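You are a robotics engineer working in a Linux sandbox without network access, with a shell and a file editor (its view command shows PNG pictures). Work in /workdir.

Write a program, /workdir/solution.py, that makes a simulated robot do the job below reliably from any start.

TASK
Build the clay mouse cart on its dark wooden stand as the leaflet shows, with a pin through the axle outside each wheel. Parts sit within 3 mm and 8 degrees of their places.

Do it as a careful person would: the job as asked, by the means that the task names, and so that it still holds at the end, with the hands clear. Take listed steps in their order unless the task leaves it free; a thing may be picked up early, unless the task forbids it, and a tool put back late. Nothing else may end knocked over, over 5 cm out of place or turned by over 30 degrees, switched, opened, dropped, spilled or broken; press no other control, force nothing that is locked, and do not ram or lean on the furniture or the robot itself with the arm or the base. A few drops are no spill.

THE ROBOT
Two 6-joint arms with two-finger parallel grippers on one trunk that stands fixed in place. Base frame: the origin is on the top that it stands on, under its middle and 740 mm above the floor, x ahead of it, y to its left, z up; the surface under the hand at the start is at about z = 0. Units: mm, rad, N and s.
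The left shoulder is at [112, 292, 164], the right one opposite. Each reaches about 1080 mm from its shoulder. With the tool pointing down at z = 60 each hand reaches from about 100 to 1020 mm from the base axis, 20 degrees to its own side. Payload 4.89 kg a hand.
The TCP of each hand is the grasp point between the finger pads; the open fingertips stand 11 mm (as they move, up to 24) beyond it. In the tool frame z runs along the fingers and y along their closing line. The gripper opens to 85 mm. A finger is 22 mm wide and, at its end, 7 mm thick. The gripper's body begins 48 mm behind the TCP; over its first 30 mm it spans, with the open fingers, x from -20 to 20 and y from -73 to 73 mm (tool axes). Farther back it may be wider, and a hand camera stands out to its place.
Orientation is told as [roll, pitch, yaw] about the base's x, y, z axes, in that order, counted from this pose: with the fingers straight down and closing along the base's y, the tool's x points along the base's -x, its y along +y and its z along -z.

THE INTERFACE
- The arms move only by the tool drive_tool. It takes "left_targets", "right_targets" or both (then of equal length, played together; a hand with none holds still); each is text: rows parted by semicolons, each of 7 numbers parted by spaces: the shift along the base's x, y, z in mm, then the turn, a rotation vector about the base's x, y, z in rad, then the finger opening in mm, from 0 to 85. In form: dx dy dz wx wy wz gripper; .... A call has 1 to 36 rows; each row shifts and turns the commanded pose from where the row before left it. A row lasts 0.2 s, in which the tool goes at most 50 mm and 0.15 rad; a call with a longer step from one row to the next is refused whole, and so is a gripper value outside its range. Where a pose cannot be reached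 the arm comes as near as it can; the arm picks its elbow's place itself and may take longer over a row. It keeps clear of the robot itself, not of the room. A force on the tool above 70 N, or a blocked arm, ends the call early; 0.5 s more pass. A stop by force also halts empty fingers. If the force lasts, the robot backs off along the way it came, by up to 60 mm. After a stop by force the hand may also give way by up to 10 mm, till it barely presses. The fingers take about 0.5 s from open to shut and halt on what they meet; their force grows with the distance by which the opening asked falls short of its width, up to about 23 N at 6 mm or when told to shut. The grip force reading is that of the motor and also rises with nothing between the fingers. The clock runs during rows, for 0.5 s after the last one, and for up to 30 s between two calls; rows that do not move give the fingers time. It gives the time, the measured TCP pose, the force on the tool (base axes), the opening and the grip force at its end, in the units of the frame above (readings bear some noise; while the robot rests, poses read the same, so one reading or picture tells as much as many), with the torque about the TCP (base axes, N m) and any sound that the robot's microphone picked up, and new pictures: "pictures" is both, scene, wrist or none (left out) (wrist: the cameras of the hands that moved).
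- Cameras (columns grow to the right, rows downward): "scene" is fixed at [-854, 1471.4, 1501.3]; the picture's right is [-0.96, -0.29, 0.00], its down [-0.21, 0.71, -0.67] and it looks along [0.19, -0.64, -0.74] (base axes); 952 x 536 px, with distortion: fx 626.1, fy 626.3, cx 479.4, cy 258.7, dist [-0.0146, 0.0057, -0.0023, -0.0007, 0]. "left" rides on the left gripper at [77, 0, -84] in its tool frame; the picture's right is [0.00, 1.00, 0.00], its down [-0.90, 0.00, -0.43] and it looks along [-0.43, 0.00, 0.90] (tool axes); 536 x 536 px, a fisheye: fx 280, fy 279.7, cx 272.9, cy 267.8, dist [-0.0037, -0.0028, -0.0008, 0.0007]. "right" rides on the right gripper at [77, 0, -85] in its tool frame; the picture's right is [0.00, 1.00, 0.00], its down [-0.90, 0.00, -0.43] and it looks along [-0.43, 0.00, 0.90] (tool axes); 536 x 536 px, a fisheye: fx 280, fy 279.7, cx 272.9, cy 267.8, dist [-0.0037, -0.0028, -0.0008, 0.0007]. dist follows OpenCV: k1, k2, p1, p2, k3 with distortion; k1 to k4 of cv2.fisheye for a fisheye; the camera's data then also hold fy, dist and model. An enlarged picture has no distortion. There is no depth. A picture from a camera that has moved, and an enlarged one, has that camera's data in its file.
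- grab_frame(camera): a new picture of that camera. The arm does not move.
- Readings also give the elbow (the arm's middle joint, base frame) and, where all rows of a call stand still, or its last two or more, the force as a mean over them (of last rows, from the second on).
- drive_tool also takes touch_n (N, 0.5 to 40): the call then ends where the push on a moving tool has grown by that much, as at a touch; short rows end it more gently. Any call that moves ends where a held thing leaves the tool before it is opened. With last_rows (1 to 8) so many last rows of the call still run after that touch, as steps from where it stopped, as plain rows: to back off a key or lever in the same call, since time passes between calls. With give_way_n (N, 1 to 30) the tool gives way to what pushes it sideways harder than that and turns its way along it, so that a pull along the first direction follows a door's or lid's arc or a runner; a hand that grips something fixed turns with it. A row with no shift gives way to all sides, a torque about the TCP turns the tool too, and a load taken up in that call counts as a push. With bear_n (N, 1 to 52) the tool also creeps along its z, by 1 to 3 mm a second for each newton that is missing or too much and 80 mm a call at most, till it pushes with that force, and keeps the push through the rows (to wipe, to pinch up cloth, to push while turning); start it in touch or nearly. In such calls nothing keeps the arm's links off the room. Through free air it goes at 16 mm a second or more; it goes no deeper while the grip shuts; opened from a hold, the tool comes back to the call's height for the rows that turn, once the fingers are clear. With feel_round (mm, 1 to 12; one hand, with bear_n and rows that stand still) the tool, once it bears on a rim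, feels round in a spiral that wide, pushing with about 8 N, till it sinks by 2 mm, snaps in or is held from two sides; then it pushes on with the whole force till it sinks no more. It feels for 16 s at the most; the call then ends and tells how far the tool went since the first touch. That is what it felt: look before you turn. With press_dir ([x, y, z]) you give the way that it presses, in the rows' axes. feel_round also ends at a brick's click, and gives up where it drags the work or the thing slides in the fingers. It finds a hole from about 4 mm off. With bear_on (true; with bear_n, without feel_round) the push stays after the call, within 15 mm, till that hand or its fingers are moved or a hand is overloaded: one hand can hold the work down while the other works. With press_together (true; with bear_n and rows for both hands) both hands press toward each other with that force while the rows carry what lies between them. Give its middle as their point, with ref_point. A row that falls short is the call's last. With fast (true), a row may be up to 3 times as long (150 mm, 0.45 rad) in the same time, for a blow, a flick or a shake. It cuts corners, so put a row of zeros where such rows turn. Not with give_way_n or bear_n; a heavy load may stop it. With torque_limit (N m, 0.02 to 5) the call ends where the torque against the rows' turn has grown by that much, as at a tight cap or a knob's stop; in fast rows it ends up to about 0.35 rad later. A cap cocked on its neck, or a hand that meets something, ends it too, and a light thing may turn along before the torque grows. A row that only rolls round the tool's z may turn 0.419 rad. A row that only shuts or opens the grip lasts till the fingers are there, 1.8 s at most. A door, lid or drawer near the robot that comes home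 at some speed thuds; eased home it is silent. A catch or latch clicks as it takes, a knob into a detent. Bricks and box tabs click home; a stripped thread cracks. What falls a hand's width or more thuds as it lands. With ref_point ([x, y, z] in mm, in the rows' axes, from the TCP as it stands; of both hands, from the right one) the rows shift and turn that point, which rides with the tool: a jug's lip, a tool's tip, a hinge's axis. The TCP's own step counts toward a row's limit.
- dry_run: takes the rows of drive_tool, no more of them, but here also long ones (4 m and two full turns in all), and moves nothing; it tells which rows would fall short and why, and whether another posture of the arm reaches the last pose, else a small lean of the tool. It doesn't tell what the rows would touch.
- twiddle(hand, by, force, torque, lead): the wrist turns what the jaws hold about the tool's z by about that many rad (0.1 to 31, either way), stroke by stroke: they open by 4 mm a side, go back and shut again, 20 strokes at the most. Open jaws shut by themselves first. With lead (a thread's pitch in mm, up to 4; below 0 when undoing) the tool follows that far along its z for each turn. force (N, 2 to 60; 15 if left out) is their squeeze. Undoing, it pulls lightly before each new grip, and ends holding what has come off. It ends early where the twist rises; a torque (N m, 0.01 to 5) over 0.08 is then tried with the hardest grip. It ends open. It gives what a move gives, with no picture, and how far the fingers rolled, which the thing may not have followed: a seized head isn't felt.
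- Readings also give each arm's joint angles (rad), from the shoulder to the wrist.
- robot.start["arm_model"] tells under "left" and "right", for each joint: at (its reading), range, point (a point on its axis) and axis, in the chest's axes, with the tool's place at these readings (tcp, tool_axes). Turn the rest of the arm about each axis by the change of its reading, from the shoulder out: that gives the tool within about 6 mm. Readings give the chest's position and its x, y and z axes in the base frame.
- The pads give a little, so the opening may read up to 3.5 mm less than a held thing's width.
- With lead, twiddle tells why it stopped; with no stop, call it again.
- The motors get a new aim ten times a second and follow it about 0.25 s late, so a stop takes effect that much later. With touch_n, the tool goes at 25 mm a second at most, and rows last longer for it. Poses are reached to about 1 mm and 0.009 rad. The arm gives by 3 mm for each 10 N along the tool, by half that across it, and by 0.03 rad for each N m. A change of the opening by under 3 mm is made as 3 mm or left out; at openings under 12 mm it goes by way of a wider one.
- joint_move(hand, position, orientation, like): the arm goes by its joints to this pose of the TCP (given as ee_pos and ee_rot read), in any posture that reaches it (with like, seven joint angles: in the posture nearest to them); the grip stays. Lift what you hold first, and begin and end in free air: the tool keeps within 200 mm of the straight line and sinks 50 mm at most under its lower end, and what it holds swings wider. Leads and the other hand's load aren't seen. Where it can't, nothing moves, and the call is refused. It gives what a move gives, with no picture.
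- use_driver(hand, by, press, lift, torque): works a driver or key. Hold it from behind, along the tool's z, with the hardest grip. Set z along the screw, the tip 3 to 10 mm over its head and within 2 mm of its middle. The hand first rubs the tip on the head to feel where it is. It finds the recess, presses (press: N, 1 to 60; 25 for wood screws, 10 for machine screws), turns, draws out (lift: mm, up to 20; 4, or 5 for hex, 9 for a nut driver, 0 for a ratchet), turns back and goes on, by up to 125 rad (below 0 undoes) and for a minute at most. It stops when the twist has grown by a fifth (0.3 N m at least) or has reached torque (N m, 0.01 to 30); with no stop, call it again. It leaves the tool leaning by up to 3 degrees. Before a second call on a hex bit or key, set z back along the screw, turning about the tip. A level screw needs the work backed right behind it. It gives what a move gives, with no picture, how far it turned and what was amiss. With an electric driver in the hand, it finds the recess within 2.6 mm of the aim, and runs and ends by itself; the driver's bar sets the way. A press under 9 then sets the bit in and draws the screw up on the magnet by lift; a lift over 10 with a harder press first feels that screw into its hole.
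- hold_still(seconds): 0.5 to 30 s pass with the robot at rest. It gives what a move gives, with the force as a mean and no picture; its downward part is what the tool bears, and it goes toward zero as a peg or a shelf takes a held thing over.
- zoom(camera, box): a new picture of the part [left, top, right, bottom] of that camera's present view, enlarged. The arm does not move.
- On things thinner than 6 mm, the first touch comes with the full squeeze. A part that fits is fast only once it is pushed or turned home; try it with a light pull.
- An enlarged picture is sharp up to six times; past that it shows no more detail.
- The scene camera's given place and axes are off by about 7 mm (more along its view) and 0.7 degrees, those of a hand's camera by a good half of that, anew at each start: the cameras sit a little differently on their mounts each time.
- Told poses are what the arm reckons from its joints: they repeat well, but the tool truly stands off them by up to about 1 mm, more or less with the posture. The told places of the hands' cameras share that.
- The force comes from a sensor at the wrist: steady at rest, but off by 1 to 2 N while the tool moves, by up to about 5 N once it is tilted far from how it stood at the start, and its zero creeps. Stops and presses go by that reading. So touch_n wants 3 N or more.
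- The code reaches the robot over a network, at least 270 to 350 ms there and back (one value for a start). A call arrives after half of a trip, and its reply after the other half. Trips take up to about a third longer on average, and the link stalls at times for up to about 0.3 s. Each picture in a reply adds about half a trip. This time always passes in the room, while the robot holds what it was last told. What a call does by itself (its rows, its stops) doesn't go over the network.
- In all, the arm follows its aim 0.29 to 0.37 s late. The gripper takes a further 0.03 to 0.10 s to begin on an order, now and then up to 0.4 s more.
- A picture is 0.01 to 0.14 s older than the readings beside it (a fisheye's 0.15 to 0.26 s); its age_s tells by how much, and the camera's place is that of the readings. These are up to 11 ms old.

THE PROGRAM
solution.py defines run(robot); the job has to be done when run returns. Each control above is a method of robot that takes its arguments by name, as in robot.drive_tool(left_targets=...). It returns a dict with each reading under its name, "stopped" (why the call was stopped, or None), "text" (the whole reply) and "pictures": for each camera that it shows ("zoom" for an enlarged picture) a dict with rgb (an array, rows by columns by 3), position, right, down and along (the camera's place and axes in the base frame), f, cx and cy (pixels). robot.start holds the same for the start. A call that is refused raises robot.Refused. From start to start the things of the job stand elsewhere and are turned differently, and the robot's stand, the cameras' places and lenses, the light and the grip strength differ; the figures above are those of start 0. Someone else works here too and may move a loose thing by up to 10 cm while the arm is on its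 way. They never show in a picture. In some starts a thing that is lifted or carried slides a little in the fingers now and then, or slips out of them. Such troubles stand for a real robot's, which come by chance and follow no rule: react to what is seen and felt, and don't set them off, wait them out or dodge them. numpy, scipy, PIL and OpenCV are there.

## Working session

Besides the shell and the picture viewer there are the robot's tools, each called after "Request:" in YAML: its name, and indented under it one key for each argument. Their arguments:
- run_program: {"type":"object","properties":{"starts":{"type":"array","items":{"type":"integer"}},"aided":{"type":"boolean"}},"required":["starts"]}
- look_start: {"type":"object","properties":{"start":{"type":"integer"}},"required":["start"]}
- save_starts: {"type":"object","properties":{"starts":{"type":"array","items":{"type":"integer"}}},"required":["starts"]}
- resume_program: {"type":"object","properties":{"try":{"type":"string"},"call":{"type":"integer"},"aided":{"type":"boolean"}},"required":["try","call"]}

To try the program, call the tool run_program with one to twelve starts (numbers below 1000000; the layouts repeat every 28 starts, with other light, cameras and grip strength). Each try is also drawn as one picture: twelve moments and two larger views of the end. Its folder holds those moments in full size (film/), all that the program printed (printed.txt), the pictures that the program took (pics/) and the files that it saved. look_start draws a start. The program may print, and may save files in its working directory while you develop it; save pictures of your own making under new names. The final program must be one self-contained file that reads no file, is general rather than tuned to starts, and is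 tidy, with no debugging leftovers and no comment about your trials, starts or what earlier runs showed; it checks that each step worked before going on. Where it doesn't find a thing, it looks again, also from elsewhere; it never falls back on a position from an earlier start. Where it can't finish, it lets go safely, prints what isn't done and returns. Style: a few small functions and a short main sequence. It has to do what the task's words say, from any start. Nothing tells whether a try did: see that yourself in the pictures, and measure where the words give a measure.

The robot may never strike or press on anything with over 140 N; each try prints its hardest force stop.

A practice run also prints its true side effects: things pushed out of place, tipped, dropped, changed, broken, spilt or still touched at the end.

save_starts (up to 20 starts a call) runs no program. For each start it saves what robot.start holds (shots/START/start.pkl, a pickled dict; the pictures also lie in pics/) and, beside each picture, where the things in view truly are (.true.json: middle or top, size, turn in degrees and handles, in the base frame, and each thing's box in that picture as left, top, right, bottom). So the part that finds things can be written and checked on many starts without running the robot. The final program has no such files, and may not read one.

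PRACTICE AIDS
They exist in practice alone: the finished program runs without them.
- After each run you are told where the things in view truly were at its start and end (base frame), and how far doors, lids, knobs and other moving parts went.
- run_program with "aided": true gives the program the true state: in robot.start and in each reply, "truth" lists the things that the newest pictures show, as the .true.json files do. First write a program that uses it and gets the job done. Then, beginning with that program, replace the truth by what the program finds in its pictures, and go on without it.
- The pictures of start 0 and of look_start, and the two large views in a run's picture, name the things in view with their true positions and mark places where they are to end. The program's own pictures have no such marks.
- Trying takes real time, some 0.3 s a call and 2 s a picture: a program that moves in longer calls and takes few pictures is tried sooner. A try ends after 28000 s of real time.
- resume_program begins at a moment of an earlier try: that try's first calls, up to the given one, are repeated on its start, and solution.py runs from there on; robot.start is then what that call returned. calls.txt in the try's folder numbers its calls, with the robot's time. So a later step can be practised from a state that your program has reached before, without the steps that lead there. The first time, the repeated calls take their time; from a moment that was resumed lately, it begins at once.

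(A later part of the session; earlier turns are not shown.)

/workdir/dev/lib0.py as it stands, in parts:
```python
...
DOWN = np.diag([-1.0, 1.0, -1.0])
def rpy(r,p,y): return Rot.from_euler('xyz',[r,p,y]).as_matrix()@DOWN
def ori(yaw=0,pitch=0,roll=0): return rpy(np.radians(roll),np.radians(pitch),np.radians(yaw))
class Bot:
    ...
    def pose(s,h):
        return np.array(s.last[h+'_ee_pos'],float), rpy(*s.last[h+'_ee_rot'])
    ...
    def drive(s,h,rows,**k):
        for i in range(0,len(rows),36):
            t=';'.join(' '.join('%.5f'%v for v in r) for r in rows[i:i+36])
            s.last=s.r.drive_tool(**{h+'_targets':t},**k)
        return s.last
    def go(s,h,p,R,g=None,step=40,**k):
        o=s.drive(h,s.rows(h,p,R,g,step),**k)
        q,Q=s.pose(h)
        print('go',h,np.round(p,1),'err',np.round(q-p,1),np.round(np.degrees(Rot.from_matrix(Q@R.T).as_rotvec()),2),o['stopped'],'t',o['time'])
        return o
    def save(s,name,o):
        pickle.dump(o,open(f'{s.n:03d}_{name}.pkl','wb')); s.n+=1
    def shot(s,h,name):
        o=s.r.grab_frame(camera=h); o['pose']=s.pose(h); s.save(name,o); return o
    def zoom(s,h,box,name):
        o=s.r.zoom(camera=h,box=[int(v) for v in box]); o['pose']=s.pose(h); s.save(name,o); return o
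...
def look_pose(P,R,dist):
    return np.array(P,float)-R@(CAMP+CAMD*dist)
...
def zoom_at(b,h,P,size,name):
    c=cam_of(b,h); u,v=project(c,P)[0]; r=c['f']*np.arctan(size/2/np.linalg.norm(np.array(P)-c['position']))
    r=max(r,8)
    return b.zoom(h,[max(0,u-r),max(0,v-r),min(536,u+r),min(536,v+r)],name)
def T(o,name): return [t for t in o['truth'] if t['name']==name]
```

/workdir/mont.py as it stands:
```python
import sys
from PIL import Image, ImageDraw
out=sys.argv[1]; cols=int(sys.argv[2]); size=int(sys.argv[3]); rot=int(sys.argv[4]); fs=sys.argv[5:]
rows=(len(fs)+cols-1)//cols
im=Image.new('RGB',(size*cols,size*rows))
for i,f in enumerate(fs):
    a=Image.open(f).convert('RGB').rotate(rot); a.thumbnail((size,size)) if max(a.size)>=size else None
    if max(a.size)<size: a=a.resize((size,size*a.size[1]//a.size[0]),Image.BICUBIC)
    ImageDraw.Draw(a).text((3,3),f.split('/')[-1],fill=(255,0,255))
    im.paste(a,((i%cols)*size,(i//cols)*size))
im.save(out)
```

```bash
cd /workdir; cat > dev/kin0.py <<'E'
SIDE={'left':-1,'right':1}
def Rx(a): c,s=np.cos(a),np.sin(a); return np.array([[1,0,0],[0,c,-s],[0,s,c]])
def Ry(a): c,s=np.cos(a),np.sin(a); return np.array([[c,0,s],[0,1,0],[-s,0,c]])
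def Rz(a): c,s=np.cos(a),np.sin(a); return np.array([[c,-s,0],[s,c,0],[0,0,1]])
LIM=np.array([[-2.967,2.967],[-1.658,1.954],[0.035,2.862],[-1.15,4.76],[0.15,2.967],[-3.054,3.054]])
def fk(h,q):
    s=SIDE[h]; al=q[1]+q[2]-q[3]; Z=Rz(s*q[0])
    R=Z@Ry(al)@Rx(-s*(q[4]-np.pi/2))@Rz(-s*q[5])@DOWN
    W=np.array([60,-420*s,164])+Z@np.array([425*np.sin(q[1])+392.2*np.sin(q[1]+q[2])+100*np.cos(al),s*134,425*np.cos(q[1])+392.2*np.cos(q[1]+q[2])-100*np.sin(al)])
    return W+242*R[:,2],R
def ik(h,p,R):
    s=SIDE[h]; W=np.array(p)-242*R[:,2]-[60,-420*s,164]; D=np.hypot(W[0],W[1])
    if D<140: return None
    psi=np.arctan2(W[1],W[0])-s*np.arcsin(134/D)
    M=Rz(-psi)@R@DOWN
    al,be,ga=np.arctan2(M[0,2],M[2,2]),-np.arcsin(M[1,2]),np.arctan2(M[1,0],M[1,1])
    f,z=np.sqrt(D*D-134**2)-100*np.cos(al),W[2]+100*np.sin(al)
    c=(f*f+z*z-425**2-392.2**2)/(2*425*392.2)
    if abs(c)>1: return None
    e=np.arccos(c); j2=np.arctan2(f,z)-np.arctan2(392.2*np.sin(e),425+392.2*c)
    q=np.array([s*psi,j2,e,j2+e-al,np.pi/2-s*be,-s*ga])
    return q if np.all(q>LIM[:,0]) and np.all(q<LIM[:,1]) else None
def elbow(h,q):
    s=SIDE[h]; return np.array([60,-420*s,164])+Rz(s*q[0])@np.array([425*np.sin(q[1]),s*7,425*np.cos(q[1])])
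def goj(b,h,p,R,g=None,**k):
    q0=ik(h,*b.pose(h)); q1=ik(h,p,R)
    if q1 is None: print('UNREACHABLE',h,np.round(p)); return None
    if elbow(h,q1)[1]<-465: print('SHELF',np.round(p),elbow(h,q1)); return None
    if g is not None: b.g[h]=g
    n=1
    while True:
        P=[b.pose(h)]+[fk(h,q0+(q1-q0)*t) for t in np.linspace(0,1,n+1)[1:]]
        rows=[list(B[0]-A[0])+list(Rot.from_matrix(B[1]@A[1].T).as_rotvec())+[b.g[h]] for A,B in zip(P,P[1:])]
        if all(np.linalg.norm(r[:3])<45 and np.linalg.norm(r[3:6])<0.14 for r in rows): break
        n+=1
    o=b.drive(h,rows,**k); q,Q=b.pose(h)
    print('goj',h,np.round(p,1),'err',np.round(q-p,1),np.round(np.degrees(Rot.from_matrix(Q@R.T).as_rotvec()),2),o['stopped'],'t',o['time'],'dq',np.round(np.delete(o[h+'_joint angles'],2)-q1,3))
    return o
E
cat dev/lib0.py dev/kin0.py > dev/k0.py; python3 -c "
import sys; sys.path.insert(0,'dev')
from k0 import *
np.set_printoptions(precision=3,suppress=True,linewidth=200)
for s in (0,1,2,5,9,17):
    d=pickle.load(open(f'shots/{s}/start.pkl','rb'))
    for h in ('left','right'):
        q=np.delete(d['arm_model'][h]['at'],2); p,R=fk(h,q)
        c=d['pictures'][h]; P=np.array(d[h+'_ee_pos']); Q=rpy(*d[h+'_ee_rot'])
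        print(s,h,p-P,Rot.from_matrix(R@Q.T).as_rotvec(),np.abs(ik(h,p,R)-q).max().round(6),elbow(h,q)-d[h+'_elbow'],Q.T@(c['position']-P),Q.T@c['along'],Q.T@c['right'],c['f'],c['cx'],c['cy'])
"
```

```text
0 left [ 0.129  0.061 -0.147] [0.001 0.    0.001] 0.0 [ 0.097  0.184 -0.298] [ 76.399  -0.322 -84.   ] [-0.431  0.001  0.902] [ 0.     1.    -0.001] 280.0 272.9 267.8
0 right [-0.026  0.234  0.278] [-0.  0.  0.] 0.0 [-0.248  0.142 -0.45 ] [ 77.4  -0.3 -83.8] [-0.431  0.001  0.902] [-0.001  1.    -0.001] 280.0 272.9 267.8
1 left [ 0.082 -0.047  0.256] [0.    0.    0.001] 0.0 [ 0.265  0.004 -0.494] [ 76.799  -0.485 -84.401] [-0.43   0.002  0.903] [ 0.002  1.    -0.001] 280.0 272.9 267.8
1 right [0.158 0.337 0.178] [ 0.    -0.001 -0.   ] 0.0 [-0.23  -0.093  0.327] [ 77.3   0.1 -84.1] [-0.43   0.001  0.903] [ 0.001  1.    -0.001] 280.0 272.9 267.8
2 left [ 0.316  0.112 -0.065] [ 0.     0.    -0.001] 0.0 [ 0.065  0.402 -0.239] [ 77.2     0.154 -84.   ] [-0.43  -0.     0.903] [-0.001  1.    -0.001] 280.0 272.9 267.8
2 right [0.232 0.053 0.06 ] [-0.  0.  0.] 0.0 [-0.193  0.306 -0.126] [ 76.4   0.2 -84. ] [-0.43  -0.     0.903] [-0.  1.  0.] 280.0 272.9 267.8
5 left [0.1   0.084 0.003] [-0.001  0.001  0.   ] 0.0 [ 0.267  0.118 -0.405] [ 76.264  -0.413 -83.951] [-0.431  0.001  0.902] [-0.     1.    -0.001] 280.0 272.9 267.8
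5 right [0.153 0.09  0.06 ] [-0.    -0.001 -0.   ] 0.0 [ 0.395 -0.16  -0.404] [ 77.2  -0.5 -83.7] [-0.432  0.001  0.902] [ 0.     1.    -0.002] 280.0 272.9 267.8
9 left [ 0.429  0.037 -0.074] [ 0.    -0.    -0.001] 0.0 [ 0.552  0.047 -0.577] [ 76.6     0.284 -83.7  ] [-0.431  0.001  0.903] [ 0.001  1.    -0.   ] 280.0 272.9 267.8
9 right [0.357 0.04  0.137] [0. 0. 0.] 0.0 [-0.417  0.589  0.242] [ 76.5  -0.6 -83.7] [-0.431  0.001  0.903] [0.002 1.    0.   ] 280.0 272.9 267.8
17 left [0.055 0.007 0.189] [-0.001  0.001 -0.001] 0.0 [ 0.45  -0.101  0.307] [ 76.5  -0.3 -84.5] [-0.43  -0.     0.903] [0.001 1.    0.001] 280.0 272.9 267.8
17 right [ 0.189  0.202 -0.03 ] [ 0. -0. -0.] 0.0 [-0.056  0.135 -0.027] [ 77.4   0.  -83.9] [-0.431  0.     0.902] [0.001 1.    0.   ] 280.0 272.9 267.8
```

```bash
cd /workdir; python3 -c "
import sys,glob; sys.path.insert(0,'dev')
from k0 import *
np.set_printoptions(precision=3,suppress=True,linewidth=200)
for f in sorted(glob.glob('runs/005_start2/*.pkl')):
    o=pickle.load(open(f,'rb')); c=o['pictures']['zoom']; P,Q=o['pose']
    print(f[-14:],Q.T@(c['position']-P),1000*(Q.T@c['along']),1000*Q.T@c['right'],c['f'],c['cx'],c['cy'],o['text'][:10])
"
```

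```text
2/000_leaf.pkl [ 77.278   0.768 -83.627] [-430.616   -0.508  902.531] [  -0.304 1000.011    0.486] 1412.4 687.9 707.0 5.04 times
2/001_leaf.pkl [ 77.278   0.768 -83.627] [-430.42    -0.609  902.638] [  -0.247 1000.01     0.568] 1462.8 194.8 718.6 5.22 times
2/002_leaf.pkl [ 77.278   0.768 -83.627] [-430.42    -0.609  902.638] [  -0.247 1000.01     0.568] 1227.0 -610.5 59.9 4.38 times
2/003_leaf.pkl [ 77.278   0.768 -83.627] [-430.42    -0.609  902.638] [  -0.247 1000.01     0.568] 1464.6 687.4 20.6 5.23 times
2/004_leaf.pkl [ 77.278   0.768 -83.627] [-430.42    -0.609  902.638] [  -0.247 1000.01     0.568] 1422.9 -278.8 32.7 5.08 times
2/005_leaf.pkl [ 77.278   0.768 -83.627] [-430.42    -0.509  902.638] [  -0.247 1000.01     0.568] 1549.5 190.1 15.7 5.53 times
2/006_leaf.pkl [ 77.278   0.768 -83.627] [-430.42    -0.609  902.638] [  -0.247 1000.01     0.568] 1140.6 -570.2 628.8 4.07 times
/007_stand.pkl [ 76.463   0.1   -83.962] [-431.996    2.5    901.888] [   0.075 1000.      -2.73 ] 1092.9 269.6 271.3 3.90 times
/008_stand.pkl [ 76.732   0.283 -83.788] [-429.485    0.718  903.075] [   0.278 1000.001   -0.588] 1092.9 269.6 271.3 3.90 times
/009_stand.pkl [ 76.706   0.073 -84.104] [-429.987   -1.612  902.813] [  -2.17  1000.003    0.673] 1085.7 273.6 271.1 3.88 times
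/010_stand.pkl [ 76.015  -0.558 -83.815] [-431.183    0.992  902.281] [   0.372 1000.011   -0.927] 1091.9 271.6 267.0 3.90 times
2/011_part.pkl [ 76.577   0.262 -84.168] [-432.801    1.795  901.497] [  -0.593 1000.004   -2.289] 1530.9 267.1 266.7 5.47 times
2/012_part.pkl [ 76.527  -0.337 -83.738] [-429.249    0.013  903.165] [ -2.224 999.997  -1.082] 1516.8 264.2 266.7 5.42 times
2/013_part.pkl [ 76.517   0.833 -83.922] [-431.417   -0.553  902.115] [  -1.376 1000.016   -0.075] 1530.9 273.2 261.0 5.47 times
2/014_part.pkl [ 77.412  -0.042 -83.489] [-432.092    0.741  901.751] [  -0.473 1000.029   -0.934] 1948.7 281.4 277.3 6.96 times
2/015_part.pkl [ 76.746  -0.198 -83.896] [-429.981   -0.873  902.877] [  -0.547 1000.008    0.687] 1972.1 270.5 270.1 7.04 times
2/016_part.pkl [ 76.2     0.132 -84.239] [-430.188    1.005  902.742] [   1.458 1000.001   -0.414] 1713.5 273.4 266.6 6.12 times
2/017_part.pkl [ 76.334   0.108 -83.771] [-430.23    -0.877  902.726] [ -0.92  999.988   0.513] 1583.6 85.8 377.0 5.66 times
2/018_part.pkl [ 77.032  -0.122 -84.431] [-429.599   -2.092  903.027] [ -2.462 999.932   1.333] 1716.0 267.0 263.4 6.13 times
2/019_part.pkl [ 77.425  -0.222 -84.352] [-430.397   -0.758  902.605] [  -0.957 1000.023    0.456] 1321.5 288.1 562.3 4.72 times
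2/020_part.pkl [ 77.493  -0.262 -84.384] [-430.398   -0.133  902.613] [  -0.304 1000.045    0.158] 442.4 -412.9 948.5 1.58 times
2/021_part.pkl [ 77.41   -0.373 -84.296] [-428.883    0.05   903.346] [  1.234 999.999   0.466] 436.1 -399.6 935.2 1.56 times
2/022_part.pkl [ 77.367  -0.54  -84.385] [-428.883    1.857  903.344] [   1.106 1000.007   -1.474] 436.1 -399.6 935.2 1.56 times
2/023_body.pkl [ 77.323   0.59  -84.069] [-432.723   -0.644  901.529] [   1.428 1000.025    1.356] 696.4 267.4 265.7 2.49 times
2/024_body.pkl [ 77.428   0.778 -84.129] [-433.363   -1.129  901.219] [  1.581 999.98    1.985] 1346.3 514.8 264.0 4.81 times
2/025_body.pkl [ 77.428   0.778 -84.129] [-433.417   -1.001  901.194] [   1.539 1000.015    1.854] 1347.9 24.6 264.4 4.81 times
2/026_body.pkl [ 76.638   0.21  -84.248] [-430.115    0.878  902.782] [ -2.182 999.953  -2.025] 696.0 269.1 271.7 2.49 times
2/027_body.pkl [ 76.638   0.21  -84.248] [-430.084    0.972  902.796] [ -2.711 999.968  -2.386] 1347.9 270.0 520.1 4.81 times
2/028_body.pkl [ 76.638   0.21  -84.248] [-430.084    0.972  902.796] [ -2.626 999.935  -2.345] 1351.0 270.0 28.5 4.83 times
2/029_body.pkl [ 77.366   0.329 -84.588] [-430.292    2.315  902.664] [  -1.046 1000.052   -3.072] 696.4 267.4 265.7 2.49 times
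2/030_body.pkl [ 77.366   0.329 -84.588] [-429.627    2.682  903.014] [  -1.257 1000.05    -3.525] 1161.3 267.3 423.2 4.15 times
2/031_body.pkl [ 77.366   0.329 -84.588] [-429.573    2.554  902.99 ] [  -1.214 1000.05    -3.434] 1543.3 267.4 108.4 5.51 times
2/032_body.pkl [ 77.127   0.271 -84.132] [-430.519    1.57   902.624] [   1.191 1000.031   -1.079] 640.2 253.2 313.9 2.29 times
2/033_body.pkl [ 77.127   0.271 -84.132] [-430.618    1.785  902.56 ] [   1.235 1000.026   -1.32 ] 1077.5 358.4 486.3 3.85 times
2/034_body.pkl [ 77.127   0.271 -84.132] [-430.552    1.853  902.53 ] [   1.235 1000.026   -1.32 ] 1428.2 129.9 204.2 5.10 times
2/035_body.pkl [ 77.231   0.409 -84.069] [-430.558    0.313  902.528] [ -0.518 999.955  -0.508] 637.0 254.6 313.6 2.27 times
2/036_body.pkl [ 77.231   0.409 -84.069] [-430.625    0.245  902.559] [  -0.58  1000.028   -0.479] 1077.5 358.4 486.3 3.85 times
2/037_body.pkl [ 77.231   0.409 -84.069] [-430.625    0.245  902.559] [ -0.518 999.955  -0.508] 1428.2 133.0 204.2 5.10 times
```

```bash
cd /workdir; cat > dev/e3.py <<'E'
def grip(b,h,g):
    b.g[h]=g; o=b.drive(h,[[0,0,0,0,0,0,g]]); print('grip',g,o[h+'_width'],o[h+'_gripper_force'],o[h+'_wrist_force']); return o
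def show(b,h,name,size,poses,off):
    k='left' if h=='right' else 'right'
    for R in poses:
        if goj(b,h,[380,150,300],R) is None: continue
        o=b.r.hold_still(seconds=0.5); print('force',o[h+'_wrist_force'],o[h+'_torque'])
        p,Q=b.pose(h)
        zoom_at(b,k,p+Q@np.array([0,0,off]),size,name)
    zoom_at(b,h,p+Q@np.array([0,0,off]),size,name+'_own')
def run(robot):
    b=Bot(robot)
    goj(b,'right',[400,-200,300],ori()); goj(b,'left',[400,400,300],ori())
    for d in ([0,0,0],[1,0,0],[1,0,0],[0.3,0,0],[-0.3,0,0],[0,0.5,0],[0,0,-1],[20,0,0],[-20,0,0],[0,0,-20],[0,0,20]):
        o=b.drive('left',[d+[0,0,0,85]]); p,R=b.pose('left'); c=b.r.zoom(camera='left',box=[200,200,300,300])['pictures']['zoom']
        print(d,p,np.round(o['left_ee_rot'],4),c['position'],c['along'],np.round(fk('left',np.delete(o['left_joint angles'],2))[0],1))
    print(robot.dry_run(left_targets='-250 0 -200 0 0 0 85; 0 0 0 0 0 1.5 85')['text'])
    print(robot.dry_run(left_targets='-50 0 -100 0 0 0 85'))
    # body
    R=ori(-14); goj(b,'left',[388.4,447,150],R); b.go('left',[388.4,447,46],R,step=20); grip(b,'left',0)
    zoom_at(b,'left',[388.4,447,40],200,'bodyheld')
    b.go('left',[388.4,447,280],R,step=20)
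    Rr=ori(90,-50); goj(b,'right',[380,-60,250],Rr)
    show(b,'left','body',200,[ori(0),ori(-90),ori(-90,-40),ori(0,0,-40),ori(0,0,-70)],10)
    zoom_at(b,'right',b.pose('left')[0],100,'under')
    goj(b,'left',[388.4,447,280],R); b.go('left',[388.4,447,46.5],R,step=20); grip(b,'left',85); b.go('left',[388.4,447,200],R)
    # pin
    R=ori(0); grip(b,'left',40); goj(b,'left',[498,315,150],R); b.go('left',[498,315,76],R,step=20); grip(b,'left',0)
    b.go('left',[498,315,150],R,step=10); b.go('left',[450,315,250],R)
    show(b,'left','pin',90,[ori(0),ori(-90),ori(0,0,-40)],30)
    for R in (ori(0),ori(-90),ori(90)):
        goj(b,'left',[380,180,230],R); zoom_at(b,'right',[380,180,290],260,'hand')
    R=ori(0); goj(b,'left',[450,315,250],R); b.go('left',[498,315,130],R); o=b.go('left',[498,315,76],R,step=10,touch_n=4); grip(b,'left',40); b.go('left',[498,315,200],R)
    grip(b,'left',85)
    for R in (ori(0),ori(-90),ori(90)):
        goj(b,'left',[380,180,230],R); zoom_at(b,'right',[380,180,290],260,'hand')
    goj(b,'left',[380,450,300],ori())
    # throne
    R=ori(125); goj(b,'right',[351,-103,200],R); b.go('right',[351,-103,42],R,step=20); 
    R=ori(125)
    b.go('right',[351,-103,200],R); R=ori(35); goj(b,'right',[351,-103,150],R); b.go('right',[351,-103,40],R,step=20); grip(b,'right',0); b.go('right',[351,-103,280],R,step=20)
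    goj(b,'left',[380,340,250],ori(-90,-50))
    show(b,'right','throne',100,[ori(0),ori(90),ori(90,-40),ori(90,-75)],10)
    goj(b,'right',[351,-103,280],R); b.go('right',[351,-103,40.5],R,step=20); grip(b,'right',85); b.go('right',[351,-103,250],R)
    P=np.array([631,-336,46.])
    for yaw,pitch in ((0,25.5),(0,-25),(-45,-25),(45,-25)):
        R=ori(yaw,pitch)
        if goj(b,'right',look_pose(P,R,260),R): zoom_at(b,'right',P,140,'parasol')
    goj(b,'right',[450,-250,350],ori(-60,-60)); b.shot('right','shelf')
    goj(b,'right',[450,-100,300],ori(-30,-70)); b.shot('right','shelf')
E
cat dev/lib0.py dev/kin0.py dev/e3.py > solution.py
```

```text
(no output)
```

Request:
run_program:
  starts: [11]

```text
start 11: the program ran to its end; ended at 210 s after 125 calls; force stops 1, the hardest at 86 N; side effects: none; picture: runs/006_start11/film.png
truly, at the start (base frame, mm): wooden cart stand middle [345.0, 113.0, 35.0], turned 82.0 degrees; cart body middle [401.0, 444.0, 48.0], turned 76.0 degrees; green wheel middle [409.0, 265.0, 41.0], turned -180.0 degrees; yellow pin middle [498.0, 315.0, 42.0], turned -90.0 degrees; green wheel middle [409.0, -45.0, 41.0], turned -180.0 degrees; yellow pin middle [498.0, -40.0, 42.0], turned -90.0 degrees; green wheel middle [304.0, 265.0, 41.0], turned -180.0 degrees; yellow pin middle [498.0, 260.0, 42.0], turned -90.0 degrees; green wheel middle [304.0, -45.0, 41.0], turned -180.0 degrees; yellow pin middle [498.0, -95.0, 42.0], turned -90.0 degrees; red throne middle [351.0, -103.0, 38.0], turned 125.0 degrees; orange parasol middle [631.0, -336.0, 46.0], turned -37.0 degrees; leaflet middle [662.0, 118.0, 133.0], turned -94.0 degrees; parasol board middle [388.0, -115.0, 17.0], turned -90.0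 degrees; cloth middle [376.0, 702.0, 26.0], its own corners [[373.0, 703.0, 1.0], [333.0, 795.0, 10.0], [325.0, 652.0, 16.0], [321.0, 599.0, 1.0]], 20% lying open; cart body board middle [388.0, 375.0, 16.0], turned -90.0 degrees
truly, at the end (base frame, mm): wooden cart stand middle [345.0, 113.0, 35.0], turned 82.0 degrees; cart body middle [401.0, 443.0, 48.0], turned 76.0 degrees; green wheel middle [409.0, 265.0, 41.0], turned 180.0 degrees; yellow pin middle [498.0, 315.0, 42.0], turned -90.0 degrees; green wheel middle [409.0, -45.0, 41.0], turned -180.0 degrees; yellow pin middle [498.0, -40.0, 42.0], turned -90.0 degrees; green wheel middle [304.0, 265.0, 41.0], turned 180.0 degrees; yellow pin middle [498.0, 260.0, 42.0], turned -90.0 degrees; yellow pin middle [498.0, -95.0, 42.0], turned -90.0 degrees; red throne middle [352.0, -103.0, 38.0], turned 125.0 degrees; orange parasol middle [631.0, -336.0, 46.0], turned -37.0 degrees; cart body board middle [388.0, 375.0, 16.0], turned -90.0 degrees; parasol board middle [388.0, -115.0, 17.0], turned -90.0 degrees; leaflet middle [662.0, 118.0, 133.0], turned -94.0 degrees; cloth middle [376.0, 702.0, 26.0], its own corners [[373.0, 703.0, 1.0], [333.0, 795.0, 10.0], [325.0, 652.0, 16.0], [321.0, 599.0, 1.0]], 20% lying open
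03  150] err [ 0.1 -0.4 -0.1] [-0.05  0.17 -0.22] None t 149.4 dq [-0.001  0.001 -0.002 -0.003 -0.002  0.001]
go right [ 351 -103   40] err [-0.5 -0.1  0.3] [-0.16  0.03 -0.11] None t 151.6
grip 0 49.9 37.6 [0.3, -0.2, 2.3]
go right [ 351 -103  280] err [-0.5 -0.5 -1.5] [ 0.49  0.2  -0.11] None t 157.3
goj left [380 340 250] err [-0.4  0.1  0.8] [0.32 0.11 0.14] None t 161.3 dq [ 0.001 -0.002 -0.003  0.     0.001  0.006]
goj right [380 150 300] err [-0.4  0.8  0.1] [-0.    0.11  0.4 ] None t 163.7 dq [ 0.     0.004 -0.005 -0.003 -0.002 -0.007]
force [0.1, -0.4, -1.8] [0.04, 0.0, 0.0]
goj right [380 150 300] err [ 0.2 -0.3  0.6] [ 0.11 -0.11 -0.1 ] None t 169.0 dq [ 0.    -0.002  0.002  0.002  0.     0.001]
force [0.0, -0.3, -1.7] [0.04, 0.0, 0.0]
goj right [380 150 300] err [ 0.1 -0.5 -0.2] [ 0.11 -0.09 -0.06] None t 173.0 dq [-0.    -0.001  0.002  0.005 -0.001  0.001]
force [-1.0, -0.9, -0.8] [0.1, -0.07, -0.19]
goj right [380 150 300] err [0.7 0.4 0.2] [-0.29 -0.15 -0.03] None t 176.9 dq [ 0.001 -0.005 -0.002 -0.013  0.005 -0.008]
force [-2.7, -1.1, -1.0] [0.1, -0.02, -0.51]
goj right [ 351 -103  280] err [-1.2 -0.1  0.1] [ 0.24  0.16 -0.39] None t 182.9 dq [-0.001 -0.002  0.001 -0.    -0.005  0.005]
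go right [ 351.  -103.    40.5] err [0.2 0.1 0.2] [-0.23 -0.16  0.18] None t 186.3
grip 85 85.1 0.0 [0.4, -0.2, -0.1]
go right [ 351 -103  250] err [-0.6 -0.6  0.4] [-0.17 -0.26  0.18] None t 189.9
goj right [ 663.9 -336.   196.5] err [-14.4  23.    9.2] [ 0.39 -1.31  1.89] stopped in row 10 (right hand): the force on the tool passed its limit at 86 N (the readings are from after the stop); the commanded pose is now the measured one t 193.0 dq [ 0.034 -0.044  0.047  0.021 -0.008 -0.004]
goj right [ 535.8 -336.   167.1] err [ 0.4 -0.7 -0.4] [-0.26  0.13  0.11] None t 195.9 dq [ 0.     0.002 -0.003 -0.     0.004 -0.003]
goj right [ 563.7 -268.7  167.1] err [ 0.6  0.  -0.1] [-0.   -0.3  -0.22] None t 198.6 dq [0.    0.002 0.    0.005 0.002 0.004]
goj right [ 563.7 -403.3  167.1] err [ -1.3  63.1 -15.6] [ -4.66  11.56 -33.31] stopped in row 10 (right hand): the arm was blocked (forearm on something outside); the commanded pose is now the measured one t 202.7 dq [ 0.282  0.059 -0.048  0.056  0.309  0.848]
goj right [ 450 -250  350] err [ 0.5  0.4 -0.1] [0.16 0.09 0.13] None t 207.0 dq [-0.001  0.001 -0.002  0.003 -0.003 -0.004]
goj right [ 450 -100  300] err [  13.3 -112.9   37. ] [  6.02   5.97 -22.66] None t 208.9 dq [-0.217 -0.195 -0.126 -0.769 -0.104  0.488]
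```

```bash
cd /workdir/runs/006_start11; head -c 7000 printed.txt; cat > /workdir/pk2png.py <<'E'
import sys,pickle,glob
from PIL import Image
for f in sorted(glob.glob(sys.argv[1]+'/*.pkl')):
    o=pickle.load(open(f,'rb'))
    for k,c in o['pictures'].items(): Image.fromarray(c['rgb']).save(f[:-4]+'.png')
E
python3 /workdir/pk2png.py .; ls *.png | tr '\n' ' '; python3 /workdir/mont.py /workdir/pics/a.png 4 536 180 $(ls 0*.png | head -16); python3 /workdir/mont.py /workdir/pics/b.png 4 536 180 $(ls 0*.png | tail -n +17 | head -16)
```

```text
goj right [ 400 -200  300] err [ 0.1 -0.1  0.4] [ 0.17 -0.11  0.  ] None t 2.1 dq [-0.001 -0.001  0.002  0.001 -0.002 -0.001]
goj left [400 400 300] err [-0.6  0.  -0.5] [ 0.11 -0.11  0.  ] None t 4.1 dq [-0.    -0.001  0.003  0.003  0.002 -0.   ]
[0, 0, 0] [399.5 400.1 299.6] [0. 0. 0.] [323.  400.8 383.7] [ 4.294e-01 -1.000e-04 -9.031e-01] [399.7 400.1 299.4]
[1, 0, 0] [400.6 400.3 299.7] [0. 0. 0.] [323.9 400.7 383.7] [ 4.293e-01  1.000e-04 -9.031e-01] [400.6 400.4 299.5]
[1, 0, 0] [401.8 400.4 299.5] [0. 0. 0.] [324.9 401.  383.5] [ 4.295e-01 -2.000e-04 -9.030e-01] [401.8 400.8 299.3]
[0.3, 0, 0] [401.8 400.4 299.5] [0. 0. 0.] [324.9 401.  383.5] [ 4.295e-01 -2.000e-04 -9.030e-01] [401.8 400.8 299.3]
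[-0.3, 0, 0] [401.8 400.4 299.5] [0. 0. 0.] [324.9 401.  383.5] [ 4.295e-01 -2.000e-04 -9.030e-01] [401.8 400.8 299.3]
[0, 0.5, 0] [401.8 400.4 299.5] [0. 0. 0.] [324.9 401.  383.5] [ 4.295e-01 -2.000e-04 -9.030e-01] [401.8 400.8 299.3]
[0, 0, -1] [401.8 400.4 299.5] [0. 0. 0.] [324.9 401.  383.5] [ 4.295e-01 -2.000e-04 -9.030e-01] [401.8 400.8 299.3]
[20, 0, 0] [422.4 400.3 299.2] [0.    0.002 0.   ] [345.5 400.9 383.2] [ 4.293e-01 -2.000e-04 -9.032e-01] [422.4 400.  299.4]
[-20, 0, 0] [401.9 400.2 298.8] [0. 0. 0.] [325.3 400.8 382.7] [ 4.299e-01 -1.000e-04 -9.028e-01] [402.3 401.  298.7]
[0, 0, -20] [402.1 400.3 278.6] [0. 0. 0.] [325.4 400.7 363. ] [ 4.297e-01 -3.000e-04 -9.030e-01] [402.6 400.4 278.6]
[0, 0, 20] [402.1 400.2 299.1] [0. 0. 0.] [325.4 400.8 383.1] [ 0.43    0.     -0.9028] [402.2 400.3 299.5]
left hand would fall short: row 1, 2 (row 1: the arm would meet the robot's body; short by 126.0 mm and 0.0 rad; no clear posture reaches the last pose from here)
{'stopped': None, 'text': 'every row is in reach', 'every row is in reach': '', 'pictures': {}}
goj left [388.4 447.  150. ] err [-0.1  0.1 -0.2] [ 0.    0.   -0.09] None t 25.4 dq [-0.     0.001  0.001  0.001  0.    -0.004]
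go left [388.4 447.   46. ] err [-0.6  0.5 -0.1] [ 0.03 -0.13 -0.09] None t 27.6
grip 0 56.0 37.6 [1.2, 0.5, 0.3]
go left [388.4 447.  280. ] err [-0.5  0.1  0.4] [ 0.11 -0.03  0.19] None t 33.7
goj right [380 -60 250] err [-0.3 -0.4 -0.4] [-0.1   0.07 -0.07] None t 37.5 dq [-0.001 -0.001  0.001  0.     0.002  0.002]
goj left [380 150 300] err [ 0.5 -0.3 -0.4] [-0.11  0.   -0.57] None t 40.1 dq [-0.001  0.001  0.     0.001 -0.002 -0.01 ]
force [0.7, 0.7, -4.8] [-0.11, 0.14, -0.01]
goj left [380 150 300] err [ 0.6 -0.2 -0.1] [-0.12  0.29  0.5 ] None t 45.4 dq [-0.001  0.005 -0.004 -0.004 -0.004  0.007]
force [0.7, 0.7, -4.3] [-0.08, 0.11, -0.02]
goj left [380 150 300] err [0.  0.8 0. ] [ 0.24 -0.4  -0.08] None t 49.5 dq [ 0.001 -0.004  0.001  0.007  0.004 -0.002]
force [-1.9, 3.3, -4.8] [-0.42, -0.25, 0.14]
goj left [380 150 300] err [-0.4 -1.  -0.5] [-0.11  0.06  0.11] None t 54.8 dq [ 0.003  0.     0.001  0.005 -0.001  0.006]
force [-1.9, 3.4, -4.4] [-0.38, -0.2, 0.13]
goj left [380 150 300] err [-0.4  0.3  0.1] [ 0.1   0.23 -0.  ] None t 58.6 dq [-0.001  0.    -0.002 -0.003  0.002  0.002]
force [-3.9, 6.3, -4.5] [-0.33, -0.22, 0.44]
goj left [388.4 447.  280. ] err [ 0.8 -0.1  0.2] [-0.53  0.01 -0.1 ] None t 64.4 dq [-0.003  0.004 -0.005 -0.006 -0.007 -0.005]
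go left [388.4 447.   46.5] err [-0.7 -0.5 -0.2] [ 0.39 -0.1  -0.21] None t 67.8
grip 85 85.1 0.1 [0.3, 0.2, -0.1]
go left [388.4 447.  200. ] err [ 0.1 -0.2 -0.4] [-0.01 -0.06  0.31] None t 71.0
grip 40 40.3 0.1 [0.4, 0.4, -0.9]
goj left [498 315 150] err [-0.1  0.7 -0.3] [ 0.17  0.11 -0.34] None t 74.6 dq [ 0.001  0.003 -0.001 -0.001  0.003 -0.005]
go left [498 315  76] err [ 0.3 -0.3  0.3] [-0.    0.11  0.29] None t 76.5
grip 0 12.8 37.2 [0.2, 0.4, 0.8]
go left [498 315 150] err [ 0.2 -0.4 -0.1] [ 0.    0.   -0.29] None t 80.5
go left [450 315 250] err [-0.5 -0.2 -0.6] [-0.11  0.11  0.34] None t 82.1
goj left [380 150 300] err [-0.1  0.4  0.5] [-0.11 -0.11 -0.17] None t 84.1 dq [-0.001 -0.002  0.     0.001 -0.002 -0.007]
force [0.8, 0.3, 0.3] [-0.06, 0.13, 0.0]
goj left [380 150 300] err [0.  0.5 0.5] [-0.   -0.11 -0.13] None t 89.4 dq [-0.001 -0.     0.     0.001  0.    -0.003]
force [-0.1, 0.2, -0.4] [-0.04, -0.01, 0.0]
goj left [380 150 300] err [0.4 0.  0.5] [ 0.01 -0.17  0.  ] None t 94.8 dq [-0.001  0.    -0.001  0.003 -0.001  0.001]
force [-2.1, 3.5, -0.4] [-0.45, -0.27, 0.14]
goj left [380 180 230] err [-0.1 -0.7 -0.4] [-0.23  0.17  0.  ] None t 99.4 dq [-0.002  0.003 -0.001 -0.001 -0.004  0.   ]
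goj left [380 180 230] err [-0.5  1.  -0.8] [-0.29 -0.    0.16] None t 103.3 dq [-0.005 -0.003  0.005  0.004 -0.004 -0.002]
goj left [380 180 230] err [-0.2  0.9 -0.5] [-0.11  0.17  0.13] None t 109.5 dq [-0.004 -0.001  0.001 -0.001 -0.004 -0.002]
goj left [450 315 250] err [ 0.4 -0.4  0.3] [ 0.    0.29 -0.11] None t 113.4 dq [ 0.     0.005 -0.004 -0.006  0.     0.   ]
go left [498 315 130] err [0.  0.5 0. ] [-0.   -0.11 -0.11] None t 115.2
go left [498 315  76] err [ 0.  -0.1  0. ] [-0.   -0.11 -0.11] None t 118.4
grip 40 40.3 0.1 [0.3, 0.0, -0.4]
go left [498 315 200] err [-0.5 -0.3 -0.2] [-0.    0.11  0.52] None t 121.6
grip 85 85.1 0.1 [0.4, 0.0, -0.9]
goj left [380 180 230] err [ 0.2  0.5 -0.2] [ 0.11 -0.11 -0.11] None t 125.0 dq [ 0.     0.001 -0.001 -0.     0.003  0.   ]
goj left [380 180 230] err [ 0.3  0.3 -0.3] [-0.    0.11  0.1 ] None t 128.9 dq [-0.002  0.001 -0.001 -0.     0.    -0.   ]
goj left [380 180 230] err [ 0.5  0.3 -0.6] [ 0.11  0.11 -0.22] None t 135.0 dq [-0.002  0.003 -0.001 -0.001  0.    -0.004]
goj left [380 450 300] err [-0.3 -0.5  0.4] [-0.11 -0.17 -0.  ] None t 138.9 dq [-0.001 -0.002 -0.    -0.001 -0.004 -0.001]
goj right [ 351 -103  200] err [0.5 0.2 0.1] [0.   0.   0.19] None t 141.6 dq [-0.     0.002 -0.     0.001  0.    -0.004]
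go right [ 351 -103   42] err [-1.1  0.5 -0.2] [0.   0.   0.08] None t 144.2
go right [ 351 -103  200] err [0.7 0.2 0. ] [ 0.07 -0.09  0.08] None t 146.0
goj right [ 351 -103  150] err [ 0.1 -0.4 -0.1] [-0.05  0.17 -0.22] None t 149.4 dq [-0.001  0.001 -0.002 -0.003 -0.002  0.001]
go right [ 351 -103   40] err [-0.5 -0.1  0.3] [-0.16  0.03 -0.11] None t 151.6
grip 0 49.9 37.6 [0.3, -0.2, 2.3]
go right [ 351 -103  280] err [-0.5 -0.5 -1.5] [ 0.49  0.2  -0.11] None t 157.3
goj left [380 340 250] err [-0.4  0.1  0.8] [0.32 0.11 0.14] None t 161.3 dq [ 0.001 -0.002 -0.003  0.     0.001  0.006]
goj right [380 150 300] err [-0.4  0.8  0.1] [-0.    0.11  0.4 ] None t 163.7 dq [ 0.     0.004 -0.005 -0.003 -0.002 -0.007]
force [0.1, -0.4, -1.8] [0.04, 0.0, 0.0]
goj right [380 150 300] err [ 0.2 -0.3  0.6] [ 0.11 -0.11 -0.1 ] None t 169.0 dq [ 0.    -0.002  0.002  0.002  0.     0.001]
force [0.0, -0.3, -1.7] [0.04, 0.0, 0.0]
goj right [380 150 300] err [ 0.1 -0.5 -0.2] [ 0.11 -0.09 -0.06] None t 173.0 dq [-0.    -0.001  0.002  0.005 -0.001  0.001]
force [-1.0, -0.9, -0.8] [0.1, -0.07, -0.19]
goj right [380 150 300] err [0.7 0.4 0.2] [-0.29 -0.15 -0.03] None t 176.9 dq [ 0.001 -0.005 -0.002 -0.013  0.005 -0.008]
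force [-2.7, -1.1, -1.0] [0.1, -0.02, -0.51]
goj right [ 351 000_bodyheld.png 001_body.png 002_body.png 003_body.png 004_body.png 005_body.png 006_body_own.png 007_under.png 008_pin.png 009_pin.png 010_pin.png 011_pin_own.png 012_hand.png 013_hand.png 014_hand.png 015_hand.png 016_hand.png 017_hand.png 018_throne.png 019_throne.png 020_throne.png 021_throne.png 022_throne_own.png 023_parasol.png 024_parasol.png 025_parasol.png 026_parasol.png 027_shelf.png 028_shelf.png film.png 
```

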